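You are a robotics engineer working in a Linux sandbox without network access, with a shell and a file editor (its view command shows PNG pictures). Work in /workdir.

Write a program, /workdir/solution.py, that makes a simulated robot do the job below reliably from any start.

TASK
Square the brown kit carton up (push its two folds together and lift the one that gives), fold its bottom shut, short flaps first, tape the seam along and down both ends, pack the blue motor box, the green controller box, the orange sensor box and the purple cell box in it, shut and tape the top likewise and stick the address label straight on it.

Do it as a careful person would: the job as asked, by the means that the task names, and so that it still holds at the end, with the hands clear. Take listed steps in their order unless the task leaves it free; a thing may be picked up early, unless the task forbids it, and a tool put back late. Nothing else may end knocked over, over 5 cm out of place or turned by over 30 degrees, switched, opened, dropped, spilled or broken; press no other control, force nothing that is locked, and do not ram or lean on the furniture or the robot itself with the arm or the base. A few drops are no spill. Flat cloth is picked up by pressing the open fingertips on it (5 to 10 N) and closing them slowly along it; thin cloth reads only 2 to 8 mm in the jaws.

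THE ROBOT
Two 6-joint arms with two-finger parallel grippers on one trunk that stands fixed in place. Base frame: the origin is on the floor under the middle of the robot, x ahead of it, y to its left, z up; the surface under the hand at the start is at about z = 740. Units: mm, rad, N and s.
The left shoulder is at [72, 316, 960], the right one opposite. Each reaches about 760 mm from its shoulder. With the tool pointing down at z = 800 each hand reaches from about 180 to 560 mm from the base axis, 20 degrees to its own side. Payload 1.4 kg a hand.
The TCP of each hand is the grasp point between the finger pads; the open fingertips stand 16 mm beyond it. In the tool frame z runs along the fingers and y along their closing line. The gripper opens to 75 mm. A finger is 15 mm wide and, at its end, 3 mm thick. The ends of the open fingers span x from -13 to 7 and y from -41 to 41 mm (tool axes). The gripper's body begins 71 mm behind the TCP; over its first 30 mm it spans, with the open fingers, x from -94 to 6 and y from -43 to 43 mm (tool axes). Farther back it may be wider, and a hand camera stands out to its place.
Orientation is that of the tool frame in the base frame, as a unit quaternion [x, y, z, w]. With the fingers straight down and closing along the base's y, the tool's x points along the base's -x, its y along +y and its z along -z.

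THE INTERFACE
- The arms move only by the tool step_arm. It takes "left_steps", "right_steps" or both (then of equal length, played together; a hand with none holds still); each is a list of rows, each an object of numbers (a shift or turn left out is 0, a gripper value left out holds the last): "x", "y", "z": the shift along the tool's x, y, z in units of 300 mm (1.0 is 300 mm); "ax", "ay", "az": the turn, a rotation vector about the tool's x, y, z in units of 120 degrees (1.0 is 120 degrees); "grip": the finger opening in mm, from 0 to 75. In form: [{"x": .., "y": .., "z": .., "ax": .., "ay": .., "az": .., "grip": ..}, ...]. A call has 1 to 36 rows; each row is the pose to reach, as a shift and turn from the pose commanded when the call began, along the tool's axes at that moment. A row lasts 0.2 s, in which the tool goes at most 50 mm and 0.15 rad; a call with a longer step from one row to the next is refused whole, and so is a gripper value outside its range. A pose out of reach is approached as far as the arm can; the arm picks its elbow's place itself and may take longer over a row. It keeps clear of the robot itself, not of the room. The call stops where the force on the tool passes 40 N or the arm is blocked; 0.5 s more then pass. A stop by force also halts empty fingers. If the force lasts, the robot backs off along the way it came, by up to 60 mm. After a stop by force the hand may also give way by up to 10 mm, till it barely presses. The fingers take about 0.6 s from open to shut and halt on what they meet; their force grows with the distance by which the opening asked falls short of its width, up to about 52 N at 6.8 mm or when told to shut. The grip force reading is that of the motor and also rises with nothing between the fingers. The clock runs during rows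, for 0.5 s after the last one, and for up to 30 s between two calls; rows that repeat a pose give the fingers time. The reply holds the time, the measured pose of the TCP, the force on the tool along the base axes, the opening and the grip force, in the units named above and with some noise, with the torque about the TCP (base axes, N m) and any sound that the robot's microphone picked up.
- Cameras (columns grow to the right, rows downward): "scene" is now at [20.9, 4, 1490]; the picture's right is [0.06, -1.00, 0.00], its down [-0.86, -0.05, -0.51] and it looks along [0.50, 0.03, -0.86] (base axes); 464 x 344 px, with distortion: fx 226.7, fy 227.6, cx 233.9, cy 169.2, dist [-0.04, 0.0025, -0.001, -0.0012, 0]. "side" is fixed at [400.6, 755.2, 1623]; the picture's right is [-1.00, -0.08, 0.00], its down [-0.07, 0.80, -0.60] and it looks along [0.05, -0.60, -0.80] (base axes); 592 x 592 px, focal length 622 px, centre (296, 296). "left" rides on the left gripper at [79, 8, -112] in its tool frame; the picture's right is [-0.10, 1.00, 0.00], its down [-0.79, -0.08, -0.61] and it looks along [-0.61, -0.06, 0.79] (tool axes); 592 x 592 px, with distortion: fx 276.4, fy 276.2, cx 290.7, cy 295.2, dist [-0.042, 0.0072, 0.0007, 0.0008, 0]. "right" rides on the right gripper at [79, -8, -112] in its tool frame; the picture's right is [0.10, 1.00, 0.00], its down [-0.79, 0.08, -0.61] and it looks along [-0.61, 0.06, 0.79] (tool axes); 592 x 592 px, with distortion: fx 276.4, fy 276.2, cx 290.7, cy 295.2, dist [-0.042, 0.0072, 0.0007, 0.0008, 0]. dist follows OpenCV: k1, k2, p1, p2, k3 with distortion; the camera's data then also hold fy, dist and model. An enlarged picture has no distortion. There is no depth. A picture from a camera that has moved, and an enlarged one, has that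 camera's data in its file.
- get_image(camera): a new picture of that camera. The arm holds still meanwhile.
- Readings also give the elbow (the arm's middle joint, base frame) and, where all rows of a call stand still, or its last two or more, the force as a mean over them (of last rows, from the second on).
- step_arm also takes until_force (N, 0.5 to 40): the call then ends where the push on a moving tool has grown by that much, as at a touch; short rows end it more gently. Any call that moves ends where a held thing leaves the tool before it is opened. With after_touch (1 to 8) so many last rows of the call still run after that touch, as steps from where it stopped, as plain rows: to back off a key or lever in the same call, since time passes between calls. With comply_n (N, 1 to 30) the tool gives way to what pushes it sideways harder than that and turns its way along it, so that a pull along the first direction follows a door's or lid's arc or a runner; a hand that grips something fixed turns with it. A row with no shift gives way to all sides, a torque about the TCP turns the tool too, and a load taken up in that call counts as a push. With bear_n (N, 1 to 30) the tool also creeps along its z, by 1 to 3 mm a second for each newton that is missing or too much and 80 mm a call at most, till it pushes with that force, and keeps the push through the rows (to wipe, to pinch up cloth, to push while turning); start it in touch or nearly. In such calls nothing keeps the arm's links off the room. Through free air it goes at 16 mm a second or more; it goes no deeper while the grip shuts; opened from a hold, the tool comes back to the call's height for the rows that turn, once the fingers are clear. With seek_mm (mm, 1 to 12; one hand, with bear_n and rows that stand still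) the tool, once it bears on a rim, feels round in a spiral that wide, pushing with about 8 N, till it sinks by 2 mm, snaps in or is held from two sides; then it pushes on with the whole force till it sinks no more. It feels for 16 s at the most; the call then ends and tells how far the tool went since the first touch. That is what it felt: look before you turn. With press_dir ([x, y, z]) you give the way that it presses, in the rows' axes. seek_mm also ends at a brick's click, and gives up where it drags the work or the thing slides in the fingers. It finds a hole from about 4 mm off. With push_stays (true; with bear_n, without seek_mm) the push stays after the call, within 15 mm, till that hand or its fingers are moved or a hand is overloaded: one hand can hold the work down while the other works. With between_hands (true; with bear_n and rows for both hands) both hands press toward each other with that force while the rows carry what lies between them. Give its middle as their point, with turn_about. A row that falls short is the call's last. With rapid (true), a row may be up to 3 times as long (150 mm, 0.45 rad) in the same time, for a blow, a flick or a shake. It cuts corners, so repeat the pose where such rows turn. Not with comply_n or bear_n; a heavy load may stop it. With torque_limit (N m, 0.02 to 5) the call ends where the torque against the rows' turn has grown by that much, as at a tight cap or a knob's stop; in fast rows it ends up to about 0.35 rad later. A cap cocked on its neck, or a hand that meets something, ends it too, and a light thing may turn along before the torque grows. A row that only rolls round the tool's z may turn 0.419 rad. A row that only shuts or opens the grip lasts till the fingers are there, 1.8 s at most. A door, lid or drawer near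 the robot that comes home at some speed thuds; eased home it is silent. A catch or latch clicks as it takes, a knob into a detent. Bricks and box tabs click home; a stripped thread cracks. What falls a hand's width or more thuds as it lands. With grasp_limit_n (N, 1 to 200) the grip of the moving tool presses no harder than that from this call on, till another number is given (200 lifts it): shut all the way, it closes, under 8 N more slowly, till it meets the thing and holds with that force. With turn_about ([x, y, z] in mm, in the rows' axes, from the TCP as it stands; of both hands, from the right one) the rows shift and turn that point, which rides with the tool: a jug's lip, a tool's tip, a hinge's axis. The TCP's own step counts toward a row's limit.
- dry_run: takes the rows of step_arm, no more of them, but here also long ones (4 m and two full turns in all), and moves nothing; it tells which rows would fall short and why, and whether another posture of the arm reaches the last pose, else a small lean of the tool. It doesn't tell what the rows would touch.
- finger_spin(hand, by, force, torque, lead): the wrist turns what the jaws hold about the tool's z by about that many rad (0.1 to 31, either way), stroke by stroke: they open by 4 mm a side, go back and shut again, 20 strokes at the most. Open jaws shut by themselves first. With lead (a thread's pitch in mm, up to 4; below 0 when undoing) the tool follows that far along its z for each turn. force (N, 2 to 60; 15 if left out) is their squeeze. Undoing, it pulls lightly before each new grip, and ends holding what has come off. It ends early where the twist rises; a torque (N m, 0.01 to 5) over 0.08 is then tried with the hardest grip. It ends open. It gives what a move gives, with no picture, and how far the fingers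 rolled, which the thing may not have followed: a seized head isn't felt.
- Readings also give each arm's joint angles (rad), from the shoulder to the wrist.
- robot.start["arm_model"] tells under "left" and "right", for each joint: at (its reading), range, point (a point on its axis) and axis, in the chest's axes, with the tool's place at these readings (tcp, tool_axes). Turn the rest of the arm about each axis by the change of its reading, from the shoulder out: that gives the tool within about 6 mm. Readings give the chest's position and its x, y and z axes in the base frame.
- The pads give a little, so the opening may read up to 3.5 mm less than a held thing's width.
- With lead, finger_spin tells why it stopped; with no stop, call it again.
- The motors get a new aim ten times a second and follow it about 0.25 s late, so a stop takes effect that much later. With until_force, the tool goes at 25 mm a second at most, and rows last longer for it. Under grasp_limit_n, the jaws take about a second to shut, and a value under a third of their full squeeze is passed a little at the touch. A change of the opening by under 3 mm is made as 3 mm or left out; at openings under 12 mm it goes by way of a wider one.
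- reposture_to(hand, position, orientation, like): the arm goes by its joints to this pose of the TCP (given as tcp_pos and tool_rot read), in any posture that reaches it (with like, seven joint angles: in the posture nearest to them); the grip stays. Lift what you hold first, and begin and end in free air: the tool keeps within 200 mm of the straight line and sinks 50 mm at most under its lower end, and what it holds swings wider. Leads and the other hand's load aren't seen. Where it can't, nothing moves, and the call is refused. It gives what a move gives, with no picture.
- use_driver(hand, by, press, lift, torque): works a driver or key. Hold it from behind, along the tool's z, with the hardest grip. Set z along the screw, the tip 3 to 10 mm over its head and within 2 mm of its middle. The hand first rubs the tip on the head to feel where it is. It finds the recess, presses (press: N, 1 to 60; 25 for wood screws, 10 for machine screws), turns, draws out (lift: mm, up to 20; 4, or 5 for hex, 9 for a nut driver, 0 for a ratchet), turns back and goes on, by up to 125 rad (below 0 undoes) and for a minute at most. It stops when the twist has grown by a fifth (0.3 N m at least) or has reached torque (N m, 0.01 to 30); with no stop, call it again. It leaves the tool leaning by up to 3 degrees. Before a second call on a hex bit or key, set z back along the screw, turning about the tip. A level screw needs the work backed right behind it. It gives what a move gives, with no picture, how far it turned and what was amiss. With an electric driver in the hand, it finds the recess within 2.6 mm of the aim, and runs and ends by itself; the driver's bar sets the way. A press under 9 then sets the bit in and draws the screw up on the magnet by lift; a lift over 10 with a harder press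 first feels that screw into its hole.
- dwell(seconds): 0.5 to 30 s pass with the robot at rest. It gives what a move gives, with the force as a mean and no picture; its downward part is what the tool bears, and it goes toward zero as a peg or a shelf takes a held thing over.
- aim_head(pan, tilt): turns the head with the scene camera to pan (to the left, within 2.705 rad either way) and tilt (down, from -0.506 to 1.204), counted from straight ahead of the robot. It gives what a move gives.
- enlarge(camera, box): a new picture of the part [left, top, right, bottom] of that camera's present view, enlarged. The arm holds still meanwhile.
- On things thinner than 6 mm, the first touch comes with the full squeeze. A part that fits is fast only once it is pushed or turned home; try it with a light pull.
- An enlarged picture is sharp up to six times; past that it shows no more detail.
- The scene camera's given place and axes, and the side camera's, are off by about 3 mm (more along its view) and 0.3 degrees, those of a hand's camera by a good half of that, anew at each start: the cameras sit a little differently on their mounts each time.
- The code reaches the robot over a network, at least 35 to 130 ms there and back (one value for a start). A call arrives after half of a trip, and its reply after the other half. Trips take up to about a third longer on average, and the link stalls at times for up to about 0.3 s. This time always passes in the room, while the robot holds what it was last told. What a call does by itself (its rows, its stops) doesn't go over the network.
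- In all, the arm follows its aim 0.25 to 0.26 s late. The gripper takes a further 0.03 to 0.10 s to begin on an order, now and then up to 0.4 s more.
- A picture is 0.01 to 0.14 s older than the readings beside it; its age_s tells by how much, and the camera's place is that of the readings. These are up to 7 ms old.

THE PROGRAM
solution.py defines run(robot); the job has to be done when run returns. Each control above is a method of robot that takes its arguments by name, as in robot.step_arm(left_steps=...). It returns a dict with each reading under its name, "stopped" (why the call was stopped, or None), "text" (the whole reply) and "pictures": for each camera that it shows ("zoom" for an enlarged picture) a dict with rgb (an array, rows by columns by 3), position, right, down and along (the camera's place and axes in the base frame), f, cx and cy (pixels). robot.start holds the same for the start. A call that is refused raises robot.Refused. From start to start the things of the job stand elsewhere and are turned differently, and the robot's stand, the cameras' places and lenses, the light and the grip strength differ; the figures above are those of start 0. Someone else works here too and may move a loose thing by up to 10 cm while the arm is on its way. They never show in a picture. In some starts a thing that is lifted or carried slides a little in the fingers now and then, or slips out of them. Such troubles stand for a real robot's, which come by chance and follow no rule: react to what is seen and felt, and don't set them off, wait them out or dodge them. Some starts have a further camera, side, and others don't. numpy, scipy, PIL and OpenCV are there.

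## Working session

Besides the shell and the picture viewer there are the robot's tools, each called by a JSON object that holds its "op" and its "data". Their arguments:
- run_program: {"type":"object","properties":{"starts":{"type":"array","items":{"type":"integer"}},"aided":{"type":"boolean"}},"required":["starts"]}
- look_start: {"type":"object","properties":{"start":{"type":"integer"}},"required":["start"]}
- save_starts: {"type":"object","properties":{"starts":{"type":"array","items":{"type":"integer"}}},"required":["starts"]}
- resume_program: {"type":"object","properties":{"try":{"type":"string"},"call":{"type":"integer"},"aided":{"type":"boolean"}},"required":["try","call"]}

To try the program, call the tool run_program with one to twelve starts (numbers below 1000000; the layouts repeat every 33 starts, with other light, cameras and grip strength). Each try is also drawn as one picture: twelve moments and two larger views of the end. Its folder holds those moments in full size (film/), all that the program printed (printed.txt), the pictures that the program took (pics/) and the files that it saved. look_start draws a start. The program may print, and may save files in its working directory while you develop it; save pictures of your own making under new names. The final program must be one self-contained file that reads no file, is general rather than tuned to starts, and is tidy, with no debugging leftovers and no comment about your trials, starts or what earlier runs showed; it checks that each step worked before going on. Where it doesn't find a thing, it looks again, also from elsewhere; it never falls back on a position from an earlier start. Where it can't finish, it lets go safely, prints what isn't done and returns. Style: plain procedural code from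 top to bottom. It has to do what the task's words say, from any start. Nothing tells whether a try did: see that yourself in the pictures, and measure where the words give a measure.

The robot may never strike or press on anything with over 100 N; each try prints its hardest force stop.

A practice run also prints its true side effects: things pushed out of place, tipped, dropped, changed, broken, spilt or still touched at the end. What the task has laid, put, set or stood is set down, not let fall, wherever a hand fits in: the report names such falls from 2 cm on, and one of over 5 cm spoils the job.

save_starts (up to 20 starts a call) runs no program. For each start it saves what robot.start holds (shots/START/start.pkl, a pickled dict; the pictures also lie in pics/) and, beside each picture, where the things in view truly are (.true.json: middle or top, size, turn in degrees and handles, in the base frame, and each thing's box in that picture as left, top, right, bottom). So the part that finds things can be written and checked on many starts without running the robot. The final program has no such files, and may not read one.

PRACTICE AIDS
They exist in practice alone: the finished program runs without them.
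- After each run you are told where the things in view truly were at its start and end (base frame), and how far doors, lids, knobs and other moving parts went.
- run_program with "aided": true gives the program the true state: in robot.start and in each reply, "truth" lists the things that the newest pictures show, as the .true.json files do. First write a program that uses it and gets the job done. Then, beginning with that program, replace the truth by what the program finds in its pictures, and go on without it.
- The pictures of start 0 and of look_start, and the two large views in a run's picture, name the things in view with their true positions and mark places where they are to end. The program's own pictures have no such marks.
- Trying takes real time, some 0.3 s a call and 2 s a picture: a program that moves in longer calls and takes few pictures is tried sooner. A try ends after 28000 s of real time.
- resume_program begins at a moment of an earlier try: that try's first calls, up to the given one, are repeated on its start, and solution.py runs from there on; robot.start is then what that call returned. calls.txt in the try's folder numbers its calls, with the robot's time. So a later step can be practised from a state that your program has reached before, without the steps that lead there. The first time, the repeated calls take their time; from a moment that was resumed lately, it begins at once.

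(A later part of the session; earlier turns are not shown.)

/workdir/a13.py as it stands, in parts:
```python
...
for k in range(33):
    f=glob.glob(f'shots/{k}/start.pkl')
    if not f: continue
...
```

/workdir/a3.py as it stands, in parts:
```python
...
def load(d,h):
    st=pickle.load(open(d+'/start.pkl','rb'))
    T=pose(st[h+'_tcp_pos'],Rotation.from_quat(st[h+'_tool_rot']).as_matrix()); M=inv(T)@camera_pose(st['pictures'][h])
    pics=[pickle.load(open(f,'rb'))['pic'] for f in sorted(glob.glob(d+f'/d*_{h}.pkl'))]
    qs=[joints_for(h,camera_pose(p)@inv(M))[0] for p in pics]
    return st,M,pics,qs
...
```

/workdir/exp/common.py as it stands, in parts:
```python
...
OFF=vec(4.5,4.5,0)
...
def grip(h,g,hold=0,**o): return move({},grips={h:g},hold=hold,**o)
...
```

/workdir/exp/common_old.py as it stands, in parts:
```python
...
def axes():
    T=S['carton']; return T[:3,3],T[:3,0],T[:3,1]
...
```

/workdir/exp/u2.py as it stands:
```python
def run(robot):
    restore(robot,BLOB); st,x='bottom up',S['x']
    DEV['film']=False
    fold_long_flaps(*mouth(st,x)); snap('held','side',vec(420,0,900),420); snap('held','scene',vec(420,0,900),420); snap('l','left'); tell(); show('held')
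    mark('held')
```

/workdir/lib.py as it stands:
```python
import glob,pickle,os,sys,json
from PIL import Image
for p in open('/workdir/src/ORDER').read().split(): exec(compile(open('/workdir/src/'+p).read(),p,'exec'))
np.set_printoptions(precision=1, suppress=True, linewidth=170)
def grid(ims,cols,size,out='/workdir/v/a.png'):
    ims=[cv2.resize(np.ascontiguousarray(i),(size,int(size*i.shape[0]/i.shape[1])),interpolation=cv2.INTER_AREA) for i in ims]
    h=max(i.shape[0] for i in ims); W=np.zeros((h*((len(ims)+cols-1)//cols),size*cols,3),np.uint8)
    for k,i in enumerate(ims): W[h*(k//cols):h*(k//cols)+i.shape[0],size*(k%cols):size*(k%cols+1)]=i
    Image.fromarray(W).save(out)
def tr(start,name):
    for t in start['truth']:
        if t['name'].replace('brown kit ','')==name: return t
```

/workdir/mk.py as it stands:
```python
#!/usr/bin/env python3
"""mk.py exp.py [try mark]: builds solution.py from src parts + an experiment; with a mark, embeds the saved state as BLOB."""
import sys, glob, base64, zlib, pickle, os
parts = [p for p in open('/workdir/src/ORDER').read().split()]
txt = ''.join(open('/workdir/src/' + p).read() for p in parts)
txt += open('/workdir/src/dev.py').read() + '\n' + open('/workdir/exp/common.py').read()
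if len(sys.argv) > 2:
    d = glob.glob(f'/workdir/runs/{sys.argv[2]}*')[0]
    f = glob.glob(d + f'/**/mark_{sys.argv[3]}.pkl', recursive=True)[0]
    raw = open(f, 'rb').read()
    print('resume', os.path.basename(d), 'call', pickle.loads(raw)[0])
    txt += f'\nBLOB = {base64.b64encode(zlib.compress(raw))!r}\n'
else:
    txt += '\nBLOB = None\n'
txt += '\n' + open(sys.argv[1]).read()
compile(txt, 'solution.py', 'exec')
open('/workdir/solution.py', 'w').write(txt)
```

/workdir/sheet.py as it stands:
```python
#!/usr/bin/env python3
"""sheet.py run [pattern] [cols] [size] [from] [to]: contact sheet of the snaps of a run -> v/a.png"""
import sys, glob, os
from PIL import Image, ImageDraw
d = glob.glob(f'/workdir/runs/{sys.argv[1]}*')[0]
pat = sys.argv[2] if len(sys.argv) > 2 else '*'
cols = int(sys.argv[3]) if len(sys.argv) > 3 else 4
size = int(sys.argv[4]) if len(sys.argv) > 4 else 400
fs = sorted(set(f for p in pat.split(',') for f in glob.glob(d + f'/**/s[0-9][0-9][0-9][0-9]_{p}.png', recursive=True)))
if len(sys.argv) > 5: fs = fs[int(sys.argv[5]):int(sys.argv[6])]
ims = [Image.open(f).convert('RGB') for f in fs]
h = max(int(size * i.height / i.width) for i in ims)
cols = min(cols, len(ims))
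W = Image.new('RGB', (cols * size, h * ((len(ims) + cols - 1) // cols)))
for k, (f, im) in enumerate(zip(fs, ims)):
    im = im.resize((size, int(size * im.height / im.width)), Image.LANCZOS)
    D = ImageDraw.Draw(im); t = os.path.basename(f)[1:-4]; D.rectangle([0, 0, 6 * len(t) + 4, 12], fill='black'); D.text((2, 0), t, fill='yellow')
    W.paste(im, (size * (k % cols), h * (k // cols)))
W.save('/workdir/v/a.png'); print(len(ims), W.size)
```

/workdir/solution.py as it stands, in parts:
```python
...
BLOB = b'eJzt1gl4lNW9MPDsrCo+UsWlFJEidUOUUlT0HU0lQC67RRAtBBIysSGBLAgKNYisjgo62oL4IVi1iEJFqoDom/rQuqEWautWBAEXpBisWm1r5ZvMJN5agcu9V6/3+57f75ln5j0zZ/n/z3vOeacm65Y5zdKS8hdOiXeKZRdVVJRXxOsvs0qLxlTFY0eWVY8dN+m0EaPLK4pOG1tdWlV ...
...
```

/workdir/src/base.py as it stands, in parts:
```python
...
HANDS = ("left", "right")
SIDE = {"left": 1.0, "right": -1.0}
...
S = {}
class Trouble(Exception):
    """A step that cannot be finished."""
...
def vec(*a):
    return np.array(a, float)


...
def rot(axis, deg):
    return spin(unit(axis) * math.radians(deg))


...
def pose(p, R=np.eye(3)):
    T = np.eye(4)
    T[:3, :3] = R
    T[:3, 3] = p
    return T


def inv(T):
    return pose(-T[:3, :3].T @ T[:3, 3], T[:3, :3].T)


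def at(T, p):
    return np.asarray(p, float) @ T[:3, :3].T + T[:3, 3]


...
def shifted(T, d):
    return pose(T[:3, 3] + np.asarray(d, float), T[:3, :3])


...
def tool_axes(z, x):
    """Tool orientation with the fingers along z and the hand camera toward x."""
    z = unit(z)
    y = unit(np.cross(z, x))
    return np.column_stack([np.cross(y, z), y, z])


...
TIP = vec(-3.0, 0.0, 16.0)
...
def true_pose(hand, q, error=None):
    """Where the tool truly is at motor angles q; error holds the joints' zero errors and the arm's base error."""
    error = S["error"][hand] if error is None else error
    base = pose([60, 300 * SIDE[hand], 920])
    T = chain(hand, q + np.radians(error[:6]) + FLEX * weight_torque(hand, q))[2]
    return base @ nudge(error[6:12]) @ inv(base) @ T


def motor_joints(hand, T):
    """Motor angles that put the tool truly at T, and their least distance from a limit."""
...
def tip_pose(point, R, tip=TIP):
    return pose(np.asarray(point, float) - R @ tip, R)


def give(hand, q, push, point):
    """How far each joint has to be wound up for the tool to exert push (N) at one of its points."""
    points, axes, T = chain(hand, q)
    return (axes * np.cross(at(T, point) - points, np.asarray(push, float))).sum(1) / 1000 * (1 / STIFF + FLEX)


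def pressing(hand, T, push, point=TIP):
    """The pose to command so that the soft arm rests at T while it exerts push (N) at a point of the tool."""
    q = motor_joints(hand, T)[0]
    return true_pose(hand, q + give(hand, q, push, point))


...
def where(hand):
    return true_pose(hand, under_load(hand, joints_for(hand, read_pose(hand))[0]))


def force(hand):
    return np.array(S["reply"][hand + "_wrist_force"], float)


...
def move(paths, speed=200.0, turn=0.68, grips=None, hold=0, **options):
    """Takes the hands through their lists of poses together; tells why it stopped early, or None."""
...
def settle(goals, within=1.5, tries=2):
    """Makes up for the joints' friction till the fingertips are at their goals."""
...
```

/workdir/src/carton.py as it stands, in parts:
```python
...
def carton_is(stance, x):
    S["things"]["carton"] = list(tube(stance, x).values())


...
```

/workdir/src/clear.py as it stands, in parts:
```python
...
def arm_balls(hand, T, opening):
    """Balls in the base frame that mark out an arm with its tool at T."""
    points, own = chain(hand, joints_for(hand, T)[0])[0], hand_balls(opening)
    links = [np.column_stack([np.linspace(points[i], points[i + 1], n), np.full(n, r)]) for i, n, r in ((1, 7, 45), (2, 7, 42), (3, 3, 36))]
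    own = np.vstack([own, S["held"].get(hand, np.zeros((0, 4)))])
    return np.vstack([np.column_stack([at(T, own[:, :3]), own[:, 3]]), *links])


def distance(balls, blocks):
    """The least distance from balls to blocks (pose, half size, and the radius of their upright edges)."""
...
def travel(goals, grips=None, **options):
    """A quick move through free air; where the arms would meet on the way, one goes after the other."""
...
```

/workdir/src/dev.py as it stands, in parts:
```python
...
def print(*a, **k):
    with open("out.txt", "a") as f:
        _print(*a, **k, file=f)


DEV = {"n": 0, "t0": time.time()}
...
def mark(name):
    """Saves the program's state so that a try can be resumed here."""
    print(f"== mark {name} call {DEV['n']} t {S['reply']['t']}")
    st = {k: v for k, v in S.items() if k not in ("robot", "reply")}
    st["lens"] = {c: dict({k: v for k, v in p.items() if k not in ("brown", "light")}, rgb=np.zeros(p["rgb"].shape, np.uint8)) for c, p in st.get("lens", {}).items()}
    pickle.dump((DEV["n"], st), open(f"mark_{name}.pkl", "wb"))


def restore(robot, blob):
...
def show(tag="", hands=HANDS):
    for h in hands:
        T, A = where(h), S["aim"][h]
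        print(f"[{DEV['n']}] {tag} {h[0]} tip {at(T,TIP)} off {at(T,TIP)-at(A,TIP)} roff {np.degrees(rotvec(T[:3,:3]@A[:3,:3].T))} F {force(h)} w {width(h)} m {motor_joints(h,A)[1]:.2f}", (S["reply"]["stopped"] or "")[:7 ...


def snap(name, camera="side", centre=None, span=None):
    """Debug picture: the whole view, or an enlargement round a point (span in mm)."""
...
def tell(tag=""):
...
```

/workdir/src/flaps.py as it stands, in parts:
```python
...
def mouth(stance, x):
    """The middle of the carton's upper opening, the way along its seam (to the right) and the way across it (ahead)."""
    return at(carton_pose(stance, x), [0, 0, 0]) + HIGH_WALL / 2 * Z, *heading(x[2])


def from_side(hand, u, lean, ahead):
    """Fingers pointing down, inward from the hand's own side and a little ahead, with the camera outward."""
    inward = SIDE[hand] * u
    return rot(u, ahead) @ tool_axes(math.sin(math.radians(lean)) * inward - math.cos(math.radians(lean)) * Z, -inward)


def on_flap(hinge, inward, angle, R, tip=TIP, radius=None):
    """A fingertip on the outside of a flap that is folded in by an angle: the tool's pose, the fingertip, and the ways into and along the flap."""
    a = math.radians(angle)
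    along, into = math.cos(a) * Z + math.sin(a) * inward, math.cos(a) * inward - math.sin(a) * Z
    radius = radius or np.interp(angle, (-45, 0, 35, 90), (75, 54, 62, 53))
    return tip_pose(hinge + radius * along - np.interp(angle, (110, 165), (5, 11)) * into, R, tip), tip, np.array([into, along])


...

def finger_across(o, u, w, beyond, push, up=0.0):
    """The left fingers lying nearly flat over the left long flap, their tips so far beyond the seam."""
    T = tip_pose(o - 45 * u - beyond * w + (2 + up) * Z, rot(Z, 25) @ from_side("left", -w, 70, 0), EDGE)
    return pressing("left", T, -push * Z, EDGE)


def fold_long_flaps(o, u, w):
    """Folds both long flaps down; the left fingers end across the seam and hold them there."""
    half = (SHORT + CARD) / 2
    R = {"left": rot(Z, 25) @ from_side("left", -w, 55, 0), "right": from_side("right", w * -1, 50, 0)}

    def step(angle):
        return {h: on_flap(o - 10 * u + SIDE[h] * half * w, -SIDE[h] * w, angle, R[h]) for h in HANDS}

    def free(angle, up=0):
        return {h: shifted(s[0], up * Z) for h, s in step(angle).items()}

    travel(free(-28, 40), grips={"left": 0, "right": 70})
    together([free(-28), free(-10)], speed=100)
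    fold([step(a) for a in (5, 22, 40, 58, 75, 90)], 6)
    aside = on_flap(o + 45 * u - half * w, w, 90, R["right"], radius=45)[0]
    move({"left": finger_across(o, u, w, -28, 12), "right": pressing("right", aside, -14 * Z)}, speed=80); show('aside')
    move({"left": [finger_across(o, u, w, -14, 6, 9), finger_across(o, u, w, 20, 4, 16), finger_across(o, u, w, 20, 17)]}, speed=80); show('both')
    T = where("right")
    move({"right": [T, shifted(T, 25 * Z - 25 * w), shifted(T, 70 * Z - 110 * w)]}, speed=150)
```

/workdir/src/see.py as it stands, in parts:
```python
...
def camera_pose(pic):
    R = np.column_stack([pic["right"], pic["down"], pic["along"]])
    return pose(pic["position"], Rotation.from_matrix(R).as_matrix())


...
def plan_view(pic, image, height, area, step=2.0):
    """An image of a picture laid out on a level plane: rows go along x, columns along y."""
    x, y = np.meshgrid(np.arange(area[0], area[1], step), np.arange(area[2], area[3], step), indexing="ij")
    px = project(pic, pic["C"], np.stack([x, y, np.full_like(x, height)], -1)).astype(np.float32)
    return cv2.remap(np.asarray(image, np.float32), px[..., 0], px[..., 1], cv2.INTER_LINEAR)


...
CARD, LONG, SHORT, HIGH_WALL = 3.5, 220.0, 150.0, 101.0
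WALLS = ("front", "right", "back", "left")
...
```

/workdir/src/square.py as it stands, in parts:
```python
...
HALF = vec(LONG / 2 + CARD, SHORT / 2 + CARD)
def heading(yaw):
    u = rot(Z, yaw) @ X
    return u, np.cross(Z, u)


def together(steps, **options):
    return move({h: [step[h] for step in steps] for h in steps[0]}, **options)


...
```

{"op": "resume_program", "data": {"try": "068_start45", "call": 156, "aided": true}}

```text
start 45: the program ran to its end; ended at 221 s after 18 calls; force stops 0; side effects: kit carton back bottom is still touched; picture: runs/069_start45/film.png
truly, at the start (base frame, mm): brown kit carton middle [479.0, 34.0, 742.0], turned -90.0 degrees; blue motor box middle [431.0, 501.0, 762.0], turned -42.0 degrees; brown kit carton inside top [435.0, 34.0, 818.0], turned -90.0 degrees; green controller box middle [499.0, 429.0, 759.0], turned -49.0 degrees; orange sensor box middle [354.0, 425.0, 760.0], turned -51.0 degrees; purple cell box middle [424.0, 353.0, 759.0], turned -40.0 degrees; address label middle [529.0, -450.0, 815.0], turned -90.0 degrees; red tape gun middle [476.0, -295.0, 769.0], turned 0.0 degrees; label feeder middle [555.0, -450.0, 777.0], turned -90.0 degrees; brown kit carton right bottom flap middle [394.0, -151.0, 744.0], turned to -0.0 degrees (shut 90.0, open 0.0); order board middle [425.0, 425.0, 744.0], turned -45.0 degrees; brown kit carton back bottom flap middle [390.0, -116.0, 751.0], turned to 0.0 degrees (shut 90.0, open 0.0); brown kit carton right wall middle [479.0, -151.0, 744.0], turned to 2.0 degrees (shut 90.0, open 0.0); brown kit carton back wall middle [479.0, -116.0, 751.0], turned to 178.0 degrees (shut 90.0, open 0.0); brown kit carton back top flap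 middle [568.0, -116.0, 751.0], turned to 0.0 degrees (shut 90.0, open 0.0)
truly, at the end (base frame, mm): brown kit carton middle [419.0, -52.0, 866.0], turned -15.0 degrees; blue motor box middle [431.0, 501.0, 762.0], turned -42.0 degrees; brown kit carton inside top [438.0, 22.0, 911.0], turned -15.0 degrees; green controller box middle [499.0, 429.0, 759.0], turned -49.0 degrees; orange sensor box middle [354.0, 425.0, 760.0], turned -51.0 degrees; purple cell box middle [424.0, 353.0, 759.0], turned -40.0 degrees; address label middle [529.0, -450.0, 815.0], turned -90.0 degrees; brown kit carton left bottom flap middle [363.0, 43.0, 904.0], turned to 103.9 degrees (shut 90.0, open 0.0); brown kit carton back bottom flap middle [441.0, 61.0, 916.0], turned to 90.7 degrees (shut 90.0, open 0.0); brown kit carton front bottom flap middle [424.0, -30.0, 948.0], turned to 36.9 degrees (shut 90.0, open 0.0); brown kit carton left wall middle [326.0, 51.0, 866.0], turned to 92.4 degrees (shut 90.0, open 0.0); brown kit carton back wall middle [451.0, 98.0, 866.0], turned to 87.6 degrees (shut 90.0, open 0.0); brown kit carton right bottom flap middle [506.0, 3.0, 907.0], turned to 99.2 degrees (shut 90.0, open 0.0); brown kit carton left top flap middle [327.0, 50.0, 781.0], turned to 1.5 degrees (shut 90.0, open 0.0); brown kit carton right wall middle [543.0, -5.0, 866.0], turned to 92.4 degrees (shut 90.0, open 0.0); brown kit carton back top flap middle [450.0, 93.0, 778.0], turned to 7.2 degrees (shut 90.0, open 0.0)
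truly, parts that move: brown kit carton right bottom flap turns from 90 (shut) to 0 (open) degrees: -0 at the start, -0 to 99.2 on the way, 99.2 at the end; brown kit carton back bottom flap turns from 90 (shut) to 0 (open) degrees: 0 at the start, 0 to 90.7 on the way, 90.7 at the end; brown kit carton right wall turns from 90 (shut) to 0 (open) degrees: 2 at the start, 2 to 92.4 on the way, 92.4 at the end; brown kit carton back wall turns from 90 (shut) to 0 (open) degrees: 178 at the start, 87.6 to 178 on the way, 87.6 at the end; brown kit carton back top flap turns from 90 (shut) to 0 (open) degrees: 0 at the start, 0 to 19.1 on the way, 7.2 at the end; brown kit carton left bottom flap turns from 90 (shut) to 0 (open) degrees: 99.5 at the start, 99.4 to 103.9 on the way, 103.9 at the end; brown kit carton front bottom flap turns from 90 (shut) to 0 (open) degrees: 0.1 at the start, 0.1 to 67 on the way, 36.9 at the end; brown kit carton left wall turns from 90 (shut) to 0 (open) degrees: 88.9 at the start, 87.4 to 92.4 on the way, 92.4 at the end
```

```bash
cd /workdir; cat runs/069*/out.txt | cut -c1-260; ./sheet.py 069 '*' 3 450
```

```text
[159] {'left': ([-9.0, -2.0], [4.4, 0.0], [3.0, 4.0, 0.0]), 'right': ([-7.0, -12.0], [5.4, -0.7], [-5.0, -5.0, -0.0])} carton ([394.0, -62.0, 866.0], -18.0, 90) bbf=8.7 bw=92.6 fbf=10.5 ftf=1.3 lbf=99.4 lw=87.4 rbf=99.2 rw=87.4
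[160] {'left': ([4.0, 5.0], [5.0, 0.4], [-2.0, 6.0, 0.0]), 'right': ([4.0, 8.0], [6.4, -0.4], [-5.0, -7.0, 1.0])} carton ([394.0, -60.0, 866.0], -19.0, 90) bbf=13.5 bw=92.6 fbf=15.6 ftf=1.0 lbf=99.4 lw=87.4 rbf=99.2 rw=87.4
[161] {'left': ([6.0, 12.0], [6.4, 1.4], [4.0, 6.0, 6.0]), 'right': ([4.0, 25.0], [8.8, 1.0], [-2.0, -8.0, 3.0])} carton ([395.0, -54.0, 866.0], -20.0, 90) bbf=33.4 btf=3.8 bw=92.6 fbf=21.8 lbf=99.4 lw=87.4 rbf=99.2 rw=87.4
[162] {'left': ([5.0, 12.0], [7.7, 2.4], [3.0, 7.0, 1.0]), 'right': ([3.0, 22.0], [10.6, 2.3], [-5.0, -9.0, 3.0])} carton ([395.0, -54.0, 866.0], -20.0, 90) bbf=34.5 btf=3.7 bw=92.6 fbf=24.9 lbf=99.4 lw=87.4 rbf=99.2 rw=87.4
[163] {'left': ([4.0, 12.0], [8.7, 3.0], [0.0, 9.0, -0.0]), 'right': ([-1.0, 21.0], [11.0, 3.0], [-5.0, -11.0, 1.0])} carton ([395.0, -53.0, 866.0], -19.0, 90) bbf=36.2 btf=3.0 bw=92.6 fbf=29.2 lbf=99.4 lw=87.4 rbf=99.2 rw=87.4
[164] {'left': ([0.0, 12.0], [9.2, 3.0], [4.0, 6.0, 6.0]), 'right': ([0.0, 14.0], [13.0, 3.0], [-2.0, -10.0, 10.0])} carton ([396.0, -51.0, 866.0], -19.0, 90) bbf=64.2 btf=4.7 bw=92.6 fbf=46.6 ftf=-2.3 lbf=99.4 lw=87.4 rbf=99.2 rw=87.4
[165] {'left': ([-5.0, 7.0], [8.4, 3.0], [3.0, 6.0, 5.0]), 'right': ([-3.0, 10.0], [13.0, 3.0], [-7.0, -10.0, 7.0])} carton ([397.0, -48.0, 866.0], -19.0, 90) bbf=71.2 btf=7.1 bw=92.6 fbf=49.9 ftf=-4.4 lbf=99.4 lw=87.4 rbf=99.2 rw=87.4
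[166] {'left': ([-15.0, -10.0], [5.4, 1.4], [-3.0, 3.0, 5.0]), 'right': ([5.0, -6.0], [13.0, 2.7], [-4.0, -5.0, 12.0])} carton ([403.0, -36.0, 866.0], -19.0, 91) bbf=86.6 btf=15.3 bw=92.6 fbf=59.1 ftf=-7.5 lbf=99.4 lw=87.4 rbf=99.2 rw=87.4
[167] {'left': ([1.0, -10.0], [5.1, 0.2], [0.0, 2.0, 6.0]), 'right': ([21.0, -6.0], [13.0, 3.0], [-3.0, -3.0, 19.0])} carton ([404.0, -34.0, 866.0], -19.0, 91) bbf=87.8 btf=16.6 bw=92.5 fbf=60.3 ftf=-8.4 lbf=99.4 lw=87.5 rbf=99.2 rw=87.5
[168] aside l tip [405.4  47.1 924. ] off [ 48.6 -29.6  60.3] roff [ -7.5 -18.2  -3.7] F [ 7.  -7.   7.2] w 0.0 m 0.59 
[168] aside r tip [422.6   3.  943.3] off [15.1 72.8 99.6] roff [ 18.3 -11.1   9.6] F [-9.3  2.3 17.9] w 69.2 m 0.97 
[169] both l tip [399.7  26.6 924.1] off [ 85.  -27.5  94.6] roff [-11.4 -23.9   0.7] F [ 2.1  6.5 18.4] w 0.0 m 0.64 
[169] both r tip [428.2 -10.8 944.5] off [ 20.7  59.  100.8] roff [ 17.4 -10.6   7.5] F [-9.5 -3.1 20.4] w 69.2 m 0.97 
[174]  carton ([419.0, -52.0, 866.0], -15.0, 90) bbf=90.7 btf=7.2 bw=87.6 fbf=36.9 lbf=103.9 ltf=1.5 lw=92.4 rbf=99.2 rw=92.4
[174] held l tip [395.7  18.1 926.9] off [ 81.  -36.   97.4] roff [-12.9 -24.6  -1.2] F [ 3.7  1.4 16.2] w 0.5 m 0.64 
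[174] held r tip [ 395.6 -112.4 1011.4] off [ 2.8  2.5 -3.1] roff [-0.6  0.1 -0.3] F [3.2 1.2 0.1] w 70.2 m 0.59 
== mark held call 174 t 219.8
3 (1350, 450)
```

View /workdir/v/a.png

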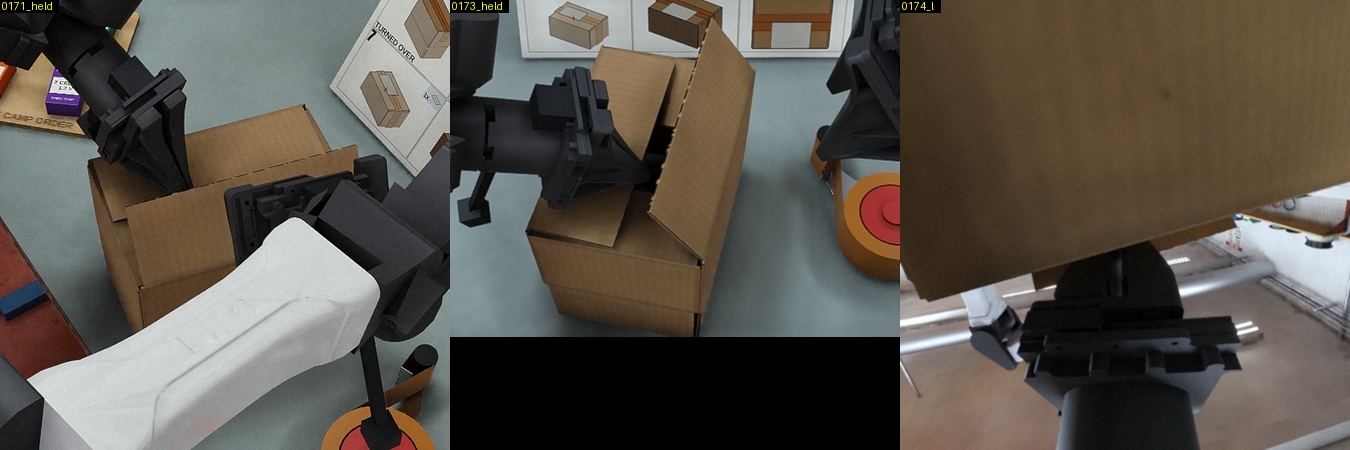

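```bash
cd /workdir; python3 - <<'E'
f=open('src/flaps.py').read()
a=f.index('def on_flap'); b=f.index('def finger_across')
f=f[:a]+'''def on_flap(hinge, inward, angle, R, radius=None):
    """A fingertip on the outside of a flap that is folded in by an angle: the tool's pose, and the ways into and along the flap."""
    a = math.radians(angle)
    along, into = math.cos(a) * Z + math.sin(a) * inward, math.cos(a) * inward - math.sin(a) * Z
    radius = radius or np.interp(angle, (-45, 0, 35, 60, 90), (75, 57, 62, 60, 54))
    return tip_pose(hinge + radius * along - np.interp(angle, (110, 165), (4, 11)) * into, R), np.array([into, along])


def shortfall(hand, T, tip, ways):
    """How far a point of the tool lags behind its place along some ways, in mm and as the pushes in N that would make up for it."""
    lag = ways @ (at(T, tip) - at(where(hand), tip))
    softness = np.array([ways @ (at(pressing(hand, T, way, tip), tip) - at(T, tip)) for way in ways])
    return lag, np.linalg.solve(softness.T, lag)


def fold(step, angles, push):
    """Both hands fold their flaps in, equally hard and as hard as the creases turn out to need; gives that push, or None if they stick."""
    slip = dict.fromkeys(HANDS, 0.5)
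    for angle in angles:
        share = min(1.0, angle / 15)
        for _ in range(4):
            if move({h: pressing(h, T, vec(share * push, share * slip[h]) @ ways) for h, (T, ways) in step(angle).items()}, speed=110):
                return None
            lags = {h: shortfall(h, T, TIP, ways) for h, (T, ways) in step(angle).items()}
            if DEV.get('film'): snap('s','side',vec(420,0,900),420)
            tell('%d %.1f '%(angle,push)+str({h[0]:(lags[h][0].round().tolist(),round(float(slip[h]),1),force(h).round(0).tolist()) for h in HANDS}))
            if share < 1:
                break
            push = float(np.clip(push + 0.4 * sum(need[0] for _, need in lags.values()), 3, 13))
            slip = {h: np.clip(slip[h] + 0.6 * lags[h][1][1], -2, 3) for h in HANDS}
            if max(lag.max() for lag, _ in lags.values()) < (8 if angle < 80 else 12) or push == 13:
                break
    return push


def fold_short_flaps(o, u, w, deepest):
    def step(angle):
        return {h: on_flap(o - SIDE[h] * (LONG + CARD) / 2 * u - CARD * Z + 12 * w, SIDE[h] * u, angle,
                           from_side(h, u, np.interp(angle, (110, 165), (30, 11)), 12)) for h in HANDS}

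    def free(angle, up=0):
        return {h: shifted(s[0], up * Z) for h, s in step(angle).items()}

    travel(free(-35, 50), grips={h: 40 for h in HANDS})
    together([free(-35), free(-12)], speed=100)
    push = fold(step, (6, 20, 35, 50), 5.5)
    move({}, grips={h: 0 for h in HANDS})
    if push:
        fold(step, (68, 86, 105, 125, deepest - 15, deepest), push)
    together([free(deepest - 15), free(125), free(100), free(60, 20), free(60, 90)], speed=120)


'''+f[b:]
f=f.replace("fold([step(a) for a in (5, 22, 40, 58, 75, 90)], 6)","fold(step, (6, 18, 30, 43, 58, 74, 90), 7.8)").replace("R[\"right\"], radius=45)[0]","R[\"right\"], 48)[0]").replace("w * -1","-w")
open('src/flaps.py','w').write(f)
E
./mk.py exp/u2.py 068 yawed && ./dry.py
```

```text
resume 068_start45 call 156
dry ok, t 17
```

{"op": "resume_program", "data": {"try": "068_start45", "call": 156, "aided": true}}

```text
start 45: the program ran to its end; ended at 219 s after 16 calls; force stops 0; side effects: kit carton front bottom is still touched; kit carton back bottom is still touched; picture: runs/070_start45/film.png
truly, at the start (base frame, mm): brown kit carton middle [479.0, 34.0, 742.0], turned -90.0 degrees; blue motor box middle [431.0, 501.0, 762.0], turned -42.0 degrees; brown kit carton inside top [435.0, 34.0, 818.0], turned -90.0 degrees; green controller box middle [499.0, 429.0, 759.0], turned -49.0 degrees; orange sensor box middle [354.0, 425.0, 760.0], turned -51.0 degrees; purple cell box middle [424.0, 353.0, 759.0], turned -40.0 degrees; address label middle [529.0, -450.0, 815.0], turned -90.0 degrees; red tape gun middle [476.0, -295.0, 769.0], turned 0.0 degrees; label feeder middle [555.0, -450.0, 777.0], turned -90.0 degrees; brown kit carton right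 bottom flap middle [394.0, -151.0, 744.0], turned to -0.0 degrees (shut 90.0, open 0.0); order board middle [425.0, 425.0, 744.0], turned -45.0 degrees; brown kit carton back bottom flap middle [390.0, -116.0, 751.0], turned to 0.0 degrees (shut 90.0, open 0.0); brown kit carton right wall middle [479.0, -151.0, 744.0], turned to 2.0 degrees (shut 90.0, open 0.0); brown kit carton back wall middle [479.0, -116.0, 751.0], turned to 178.0 degrees (shut 90.0, open 0.0); brown kit carton back top flap middle [568.0, -116.0, 751.0], turned to 0.0 degrees (shut 90.0, open 0.0)
truly, at the end (base frame, mm): brown kit carton middle [393.0, -62.0, 866.0], turned -19.0 degrees; blue motor box middle [431.0, 501.0, 762.0], turned -42.0 degrees; brown kit carton inside top [417.0, 11.0, 911.0], turned -19.0 degrees; green controller box middle [499.0, 429.0, 759.0], turned -49.0 degrees; orange sensor box middle [354.0, 425.0, 760.0], turned -51.0 degrees; purple cell box middle [424.0, 353.0, 759.0], turned -40.0 degrees; address label middle [529.0, -450.0, 815.0], turned -90.0 degrees; brown kit carton left bottom flap middle [349.0, 33.0, 903.0], turned to 106.1 degrees (shut 90.0, open 0.0); brown kit carton front bottom flap middle [405.0, -26.0, 917.0], turned to 90.7 degrees (shut 90.0, open 0.0); brown kit carton back bottom flap middle [436.0, 46.0, 920.0], turned to 85.5 degrees (shut 90.0, open 0.0); brown kit carton left wall middle [314.0, 46.0, 866.0], turned to 87.5 degrees (shut 90.0, open 0.0); brown kit carton back wall middle [448.0, 82.0, 866.0], turned to 92.5 degrees (shut 90.0, open 0.0); brown kit carton right bottom flap middle [491.0, -12.0, 907.0], turned to 99.2 degrees (shut 90.0, open 0.0); brown kit carton left top flap middle [315.0, 46.0, 782.0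], turned to 1.2 degrees (shut 90.0, open 0.0); brown kit carton front top flap middle [393.0, -60.0, 778.0], turned to 2.3 degrees (shut 90.0, open 0.0); brown kit carton right wall middle [526.0, -26.0, 866.0], turned to 87.5 degrees (shut 90.0, open 0.0)
truly, parts that move: brown kit carton right bottom flap turns from 90 (shut) to 0 (open) degrees: -0 at the start, -0 to 99.2 on the way, 99.2 at the end; brown kit carton back bottom flap turns from 90 (shut) to 0 (open) degrees: 0 at the start, 0 to 90.6 on the way, 85.5 at the end; brown kit carton right wall turns from 90 (shut) to 0 (open) degrees: 2 at the start, 2 to 87.5 on the way, 87.5 at the end; brown kit carton back wall turns from 90 (shut) to 0 (open) degrees: 178 at the start, 92.5 to 178 on the way, 92.5 at the end; brown kit carton back top flap turns from 90 (shut) to 0 (open) degrees: 0 at the start, -1.6 to 0.8 on the way, 0.2 at the end; brown kit carton left wall turns from 90 (shut) to 0 (open) degrees: 87.4 at the start, 87.4 to 87.5 on the way, 87.5 at the end; brown kit carton front bottom flap turns from 90 (shut) to 0 (open) degrees: 0.4 at the start, 0.4 to 90.7 on the way, 90.7 at the end; brown kit carton left bottom flap turns from 90 (shut) to 0 (open) degrees: 99.4 at the start, 99.4 to 106.1 on the way, 106.1 at the end
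```

```bash
cd /workdir; cat runs/070*/out.txt | cut -c1-260; ./sheet.py 070 '*' 3 450
```

```text
[159] 6 7.8 {'l': ([-3.0, -1.0], 0.5, [5.0, 3.0, 1.0]), 'r': ([-1.0, -5.0], 0.5, [-4.0, -5.0, 0.0])} carton ([394.0, -60.0, 866.0], -19.0, 90) bbf=6.1 bw=92.6 fbf=6.7 ftf=1.2 lbf=99.4 lw=87.4 rbf=99.2 rw=87.4
[160] 18 7.8 {'l': ([-7.0, -2.0], 0.5, [-0.0, 4.0, -0.0]), 'r': ([-5.0, -12.0], 0.5, [-5.0, -7.0, 1.0])} carton ([394.0, -60.0, 866.0], -18.0, 90) bbf=20.8 bw=92.6 fbf=20.9 ftf=1.2 lbf=99.4 lw=87.4 rbf=99.2 rw=87.4
[161] 30 6.7 {'l': ([-4.0, -1.0], 0.4, [-1.0, 7.0, 2.0]), 'r': ([-1.0, -9.0], -0.2, [-1.0, -5.0, 2.0])} carton ([393.0, -61.0, 866.0], -19.0, 90) bbf=28.7 bw=92.5 fbf=29.6 ftf=1.5 lbf=99.4 lw=87.5 rbf=99.2 rw=87.5
[162] 43 6.3 {'l': ([1.0, -4.0], 0.3, [6.0, 4.0, 5.0]), 'r': ([4.0, -7.0], -0.9, [-2.0, -4.0, 5.0])} carton ([392.0, -63.0, 866.0], -19.0, 90) bbf=36.7 btf=-1.5 bw=92.5 fbf=40.8 ftf=3.5 lbf=99.4 lw=87.5 rbf=99.2 rw=87.5
[163] 58 7.2 {'l': ([1.0, -6.0], -0.0, [-3.0, 3.0, 5.0]), 'r': ([2.0, -7.0], -1.3, [0.0, -2.0, 7.0])} carton ([392.0, -63.0, 866.0], -19.0, 90) bbf=55.6 btf=-1.6 bw=92.5 fbf=59.9 ftf=3.6 lbf=99.4 lw=87.5 rbf=99.2 rw=87.5
[164] 74 7.1 {'l': ([2.0, -7.0], -0.6, [3.0, -1.0, 8.0]), 'r': ([3.0, -6.0], -1.8, [2.0, 3.0, 6.0])} carton ([392.0, -63.0, 866.0], -19.0, 90) bbf=75.8 btf=-1.6 bw=92.5 fbf=78.0 ftf=3.6 lbf=99.4 lw=87.5 rbf=99.2 rw=87.5
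[165] 90 7.1 {'l': ([6.0, 0.0], -1.3, [1.0, -0.0, 9.0]), 'r': ([8.0, -3.0], -2.0, [-1.0, 0.0, 9.0])} carton ([393.0, -62.0, 866.0], -19.0, 90) bbf=90.5 bw=92.5 fbf=90.5 ftf=2.2 lbf=99.5 lw=87.5 rbf=99.2 rw=87.5
[166] aside l tip [382.7  50.3 929.9] off [ 25.9 -26.4  66.3] roff [-10.3 -12.5  -5.5] F [ 3.2 -0.8 12.8] w 0.0 m 0.59 
[166] aside r tip [462.7 -23.  931.4] off [54.5 44.2 89.2] roff [ 12.9 -16.3   1.9] F [-2.3  0.8 13.9] w 70.2 m 0.97 
[167] both l tip [360.7   7.8 926.6] off [ 46.  -46.3  97.2] roff [-16.  -17.5  -6. ] F [-1.3  0.9 20. ] w 0.0 m 0.64 
[167] both r tip [462.6 -22.9 931.1] off [54.4 44.3 88.9] roff [ 12.8 -16.2   2. ] F [-0.8  0.8 14.8] w 70.2 m 0.97 
[172]  carton ([393.0, -62.0, 866.0], -19.0, 90) bbf=85.5 bw=92.5 fbf=90.7 ftf=2.3 lbf=106.1 ltf=1.2 lw=87.5 rbf=99.2 rw=87.5
[172] held l tip [360.4   7.4 927.1] off [ 45.7 -46.8  97.6] roff [-16.3 -17.6  -6.3] F [-0.6  1.1 20.9] w 0.0 m 0.64 
[172] held r tip [ 427.2 -125.5  995.8] off [ 0.   1.6 -5.3] roff [-0.3  0.3 -0.4] F [-2.9  0.1 -2.9] w 70.2 m 0.78 
== mark held call 172 t 218.2
3 (1350, 450)
```

View /workdir/v/a.png

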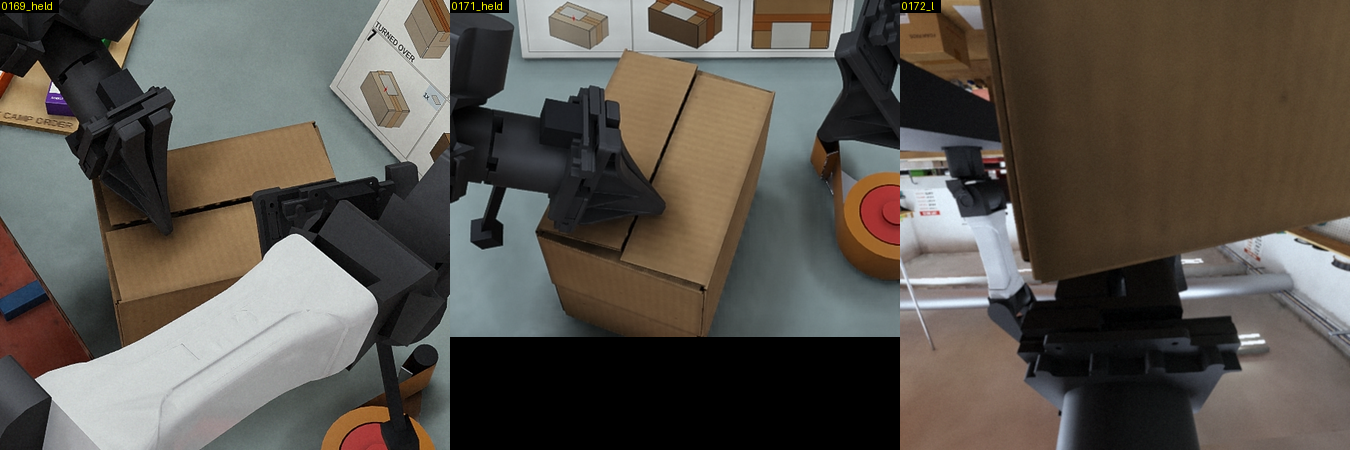

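```bash
cd /workdir; cat > src/tape.py <<'E'


# ---------------------------------------------------------------- taping

GUN_HOLD = pose([-196, 33.5, -4], tool_axes(vec(0.26, 0, -0.97), X))
GUN_BALLS = np.array([[0, 0, z, 14] for z in (-13, 13)] + [[x, 33.5, 0, 18] for x in (-235, -260, -285)] + [[-32, 14, 0, 28]]
                     + [[-107 + 28 * math.cos(a), 58.5 + 28 * math.sin(a), z, 27] for a in range(6) for z in (-5, 5)], float)
ROLLER = 12.0


def gun_blocks(G):
    """The tape gun: roller, roll, handle and side plate. G lies in the roller, with -x toward the handle."""
    return [(G, vec(12, 12, 26), 12), (G @ pose([-107, 58.5, 0]), vec(55, 55, 29), 55), (G @ pose([-228, 33.5, 0]), vec(71, 11, 17)),
            (G @ pose([-50, 18, 0], rot(Z, -20)), vec(50, 22, 29))]


def holding(hand, T, balls, weight=0.0, centre=(0, 0, 0)):
    """Notes that a hand carries a thing, which lies at T in the tool's frame."""
    S["held"][hand] = np.column_stack([at(T, balls[:, :3]), balls[:, 3]])
    S["load"][hand] = weight, at(T, centre)


def heard(sound):
    return any(line.startswith("heard") and sound in line for line in S["reply"]["text"].split("\n"))


def tape_seam(o, u, w, hold):
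    """Rolls tape up the far end, along the seam and down the near end; hold is the tool's pose in the gun's frame."""
    frame, roller = pose(o + 2 * Z, np.column_stack([-u, -w, Z])), inv(hold)[:3, 3]
    end, trim = HALF[0] + ROLLER, np.zeros(3)

    def tool(along, up, lean):
        x = -(rot(w, -lean) @ Z)
        return pose(at(frame, [along, 0, up]), np.column_stack([x, np.cross(-w, x), -w])) @ hold

    def roll(stops, free=(), within=6.0, speed=70):
        """Goes by stops (along, up, lean, push along, push up), and makes up for what the roller lags on the free axes."""
        ripped = False
        for _ in range(3):
            if move({"right": [pressing("right", tool(*s[:3]), frame[:3, :3] @ (trim + (s[3], 0, s[4])), roller) for s in stops]}, speed=speed, turn=0.5):
                raise Trouble("the tape gun was held up")
            ripped, stops = ripped or heard("rip"), stops[-1:]
            G=where('right')@inv(hold); print(f"[{DEV['n']}] {stops[0]} at {at(inv(frame),G[:3,3])} lean {math.degrees(math.atan2(G[:3,0]@u,-G[2,0])):.0f} roll {math.degrees(math.asin(G[2,2])):.0f} trim {trim} F {force('right')@frame[:3,:3]}",[l for l in S['reply']['text'].split('\n') if 'hear' in l])
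            if not free:
                break
            lag, need = shortfall("right", tool(*stops[0][:3]), roller, frame[:3, free].T)
            trim[list(free)] = np.clip(trim[list(free)] + 0.7 * need, -2.5, 2.5)
            if np.abs(lag).max() < within:
                break
        return ripped

    def look(n,d):
        if DEV.get('film'): snap(n,'side',at(frame,[d,0,-10]),300); snap(n,'scene',at(frame,[d,0,-10]),300); tell()

    travel({"right": tool(-end - 45, 35, 0)})
    roll([(-end - 35, -62, 0, 0, 0), (-end - 14, -62, 0, 0, 0)], (1, 2), speed=120); look('near',-end)
    roll([(-end, -62, 0, 0, 0), (-end, -62, 0, 6, 0)]); look('wall',-end)
    roll([(-end, -18, 0, 6, 0.8)], (1, 2), 10); look('up',-end)
    roll([(-end, -8, 0, 2, 0.8), (-end + 3, 20, 0, 0.8, 0.8), (-end + 26, 20, 3, 0.8, 0)], (0, 1, 2), 9)
    trim[2] = 0
    roll([(-end + 26, ROLLER, 3, 0.8, -8)], (0, 1), 10); look('over',-end)
    roll([(-25, ROLLER, 5, 0.8, -8)], (0, 1), 10); look('mid',0)
    move({"left": finger_across(o, u, w, -54, 15)}, speed=80); show('back',['left']); look('back',0)
    roll([(50, ROLLER, 12, 0.8, -8), (end - 32, ROLLER, 30, 0.8, -7)], (0, 1), 10); look('end',end)
    S['trim']=trim; mark('end')
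    roll([(end - 24, ROLLER, 35, 0.5, -2), (end - 14, ROLLER + 6, 40, 0.5, 0), (end + 14, ROLLER + 2, 50, 0.5, 0), (end + 14, -22, 50, 0, -0.5)], (0, 1, 2), 8); look('out',end)
    trim[0] = 0
    roll([(end, -22, 50, 0, 0), (end, -22, 50, -6, 0)]); look('last',end)
    roll([(end, -60, 50, -6, -0.8)], (1, 2), 10); look('down',end)
    mark('down')
    roll([(end + 8, -60, 25, -4, -0.8)]); look('cut',end)
    trim[:] = 0
    roll([(end + 8, -60, 25, 0, 0), (end + 45, -50, 25, 0, 0), (end + 45, 40, 20, 0, 0)], speed=120); look('off',end)
E
echo "base.py clear.py see.py cal.py carton.py square.py turn.py flaps.py tape.py" > src/ORDER
cat > exp/u3.py <<'E'
def run(robot):
    restore(robot,BLOB); st,x='bottom up',S['x']; S['flaps']={(w,-1):90 for w in WALLS}; carton_is(st,x)
    DEV['film']=True
    G2=pose(vec(423,-271,769)+OFF,rot(Z,60))@pose([141.5,-50.5,0]); S['things']['gun']=gun_blocks(G2)
    T=G2@GUN_HOLD
    travel({'right':shifted(T,70*Z)},grips={'right':50})
    move({'right':T},speed=100); settle({'right':T}); show('at',['right'])
    grip('right',0,grasp_limit_n=200); show('shut',['right'])
    hold=inv(G2)@where('right'); S['hold']=hold; del S['things']['gun']
    holding('right',inv(hold),GUN_BALLS,4.4,(-112,42,-3))
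    move({'right':shifted(T,90*Z)},speed=100); show('lifted',['right'])
    mark('gun')
    tape_seam(*mouth(st,x),hold)
    mark('taped')
E
./mk.py exp/u3.py 070 held && ./dry.py -v | cut -c1-150 | grep -v " at "
```

```text
resume 070_start45 call 172
173 r m 0.78 q [  9.   8. 101.  43.  48. -43.]
174 r m 0.28 q [-17.  25. 115.  41.  75. 102.]
175 r m 0.28 q [-17.  35. 118.  26.  75. 102.]
176 r m 0.28 q [-17.  35. 118.  26.  75. 102.]
177 r m 0.28 q [-17.  31. 117.  30.  71. 102.]
tight route right -1000 22
TROUBLE the right hand can't reach [ 447. -280.  901.] with joints [-10.  29.  91.  71.  71. 128.] [('run', 'tape_seam(*mouth(st,x),hold)'), ('tape_se
```

```bash
cd /workdir; cat > a24.py <<'E'
from lib import *
n,st=pickle.load(open(glob.glob('runs/070*/mark_held.pkl')[0],'rb')); S.update(st)
o,u,w=mouth('bottom up',S['x']); print(S['x'],S['error']['right'])
frame=pose(o + 2 * Z, np.column_stack([-u, -w, Z]))
def tool(along, up, lean):
    x = -(rot(w, -lean) @ Z)
    return pose(at(frame, [along, 0, up]), np.column_stack([x, np.cross(-w, x), -w])) @ GUN_HOLD
for a in ((-170,35,0),(-160,-62,0),(-125,-62,0),(-125,20,0),(-100,12,3),(-170,35,8)):
    q,m=motor_joints('right',tool(*a)); print(a,np.degrees(q),round(m,2))
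E
python3 a24.py
```

```text
[425.8  14.1 -18.7  89.9] [  0.   -1.1   0.3  -3.6  -0.4   1.5 -10.3   2.1   3.7  -0.3  -0.    0. ]
(-170, 35, 0) [ 11.6  55.9  13.1  51.3  33.7 -24.9] -0.18
(-160, -62, 0) [ 12.2  45.6  52.2  21.9  34.3 -24.4] 0.19
(-125, -62, 0) [ 14.3  36.6  67.8  14.   36.2 -22.8] 0.37
(-125, 20, 0) [ 14.2  41.3  41.   36.2  36.1 -22.8] 0.1
(-100, 12, 3) [ 16.9  29.2  62.8  24.6  39.3 -23.5] 0.31
(-170, 35, 8) [ 13.9  47.8  25.4  44.1  37.7 -29.6] 0.02
```

```bash
cd /workdir; cat > a24.py <<'E'
from lib import *
S['error']={h:np.zeros(12) for h in HANDS}; S['load']={}; S['held']={}
np.set_printoptions(precision=2)
MAST=[(pose([-30,0,1100]),vec(32,32,400),32),(pose([0,0,870]),vec(150,420,20))]
end=HALF[0]+12
def study(cx,cy,yaw,top,b,gx=-196):
    u,w=heading(yaw); o=vec(cx,cy,top); frame=pose(o + 2 * Z, np.column_stack([-u, -w, Z])); b=math.radians(b)
    H=pose([gx,33.5,-4],tool_axes(vec(math.sin(b),0,-math.cos(b)),X)); P=inv(H)[:3,3]; out=[]; c=1000
    for along,up,lean,fa,fz in ((-end-30,-45,4,0,0),(-end,-60,4,6,0),(-end,20,6,0,0),(-100,12,10,1,-8),(90,12,30,1,-8),(end+14,14,50,0,0),(end,-22,50,-6,0),(end,-60,50,-6,-1),(end+35,-55,30,0,0)):
        x = -(rot(w, -lean) @ Z); T=pose(at(frame, [along, 0, up]), np.column_stack([x, np.cross(-w, x), -w])) @ H
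        q,m=motor_joints('right',T)
        if m>0:
            q2=q+give('right',q,frame[:3,:3]@(fa,0,fz),P)+give('right',q,4.4*Z,at(inv(H),[-112,42,0])); m=min(m,motor_joints('right',true_pose('right',q2))[1])
            c=min(c,distance(arm_balls('right',T,22),MAST))
        out.append(m)
    return min(out[:4]),min(out[4:]),c
for cx in (400,420):
  for yaw in (-20,-27,-35):
    for b in (5,12,20):
        r=np.array([study(cx,cy,yaw,top,b) for top in (918,843) for cy in (-30,50)])
        print(cx,yaw,b,r.min(0))
E
python3 a24.py
cat > a25.py <<'E'
from lib import *
ims=[]
for k in range(33):
    st=pickle.load(open(f'shots/{k}/start.pkl','rb')); p=dict(st['pictures']['scene']); p['C']=camera_pose(p)
    v=np.stack([plan_view(p,np.asarray(p['rgb'])[...,c],740,(150,850,-600,600),4.0) for c in range(3)],-1).astype(np.uint8)
    v=np.ascontiguousarray(v[::-1,::-1])
    for x in (300,600): v[(850-x)//4]=(255,255,0)
    v[:,150]=(255,255,0); cv2.putText(v,str(k),(2,12),0,0.45,(255,255,255),1); ims.append(v)
grid(ims,6,300)
E
python3 a25.py
```

```text
400 -20 5 [ 0.39  0.05 -3.15]
400 -20 12 [ 0.42  0.25 -9.06]
400 -20 20 [ 0.23  0.36 -7.86]
400 -27 5 [ 0.5   0.16 -6.67]
400 -27 12 [  0.53   0.41 -10.21]
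400 -27 20 [  0.36   0.53 -12.61]
400 -35 5 [ 0.64  0.26 -6.47]
400 -35 12 [  0.66   0.51 -10.18]
400 -35 20 [0.5  0.52 1.33]
420 -20 5 [ 0.38  0.04 16.11]
420 -20 12 [0.32 0.26 5.84]
420 -20 20 [0.14 0.35 3.75]
420 -27 5 [ 0.49  0.14 13.21]
420 -27 12 [0.46 0.39 2.47]
420 -27 20 [0.27 0.53 2.52]
420 -35 5 [ 0.63  0.26 13.42]
420 -35 12 [0.6  0.49 2.62]
420 -35 20 [0.41 0.57 2.64]
```

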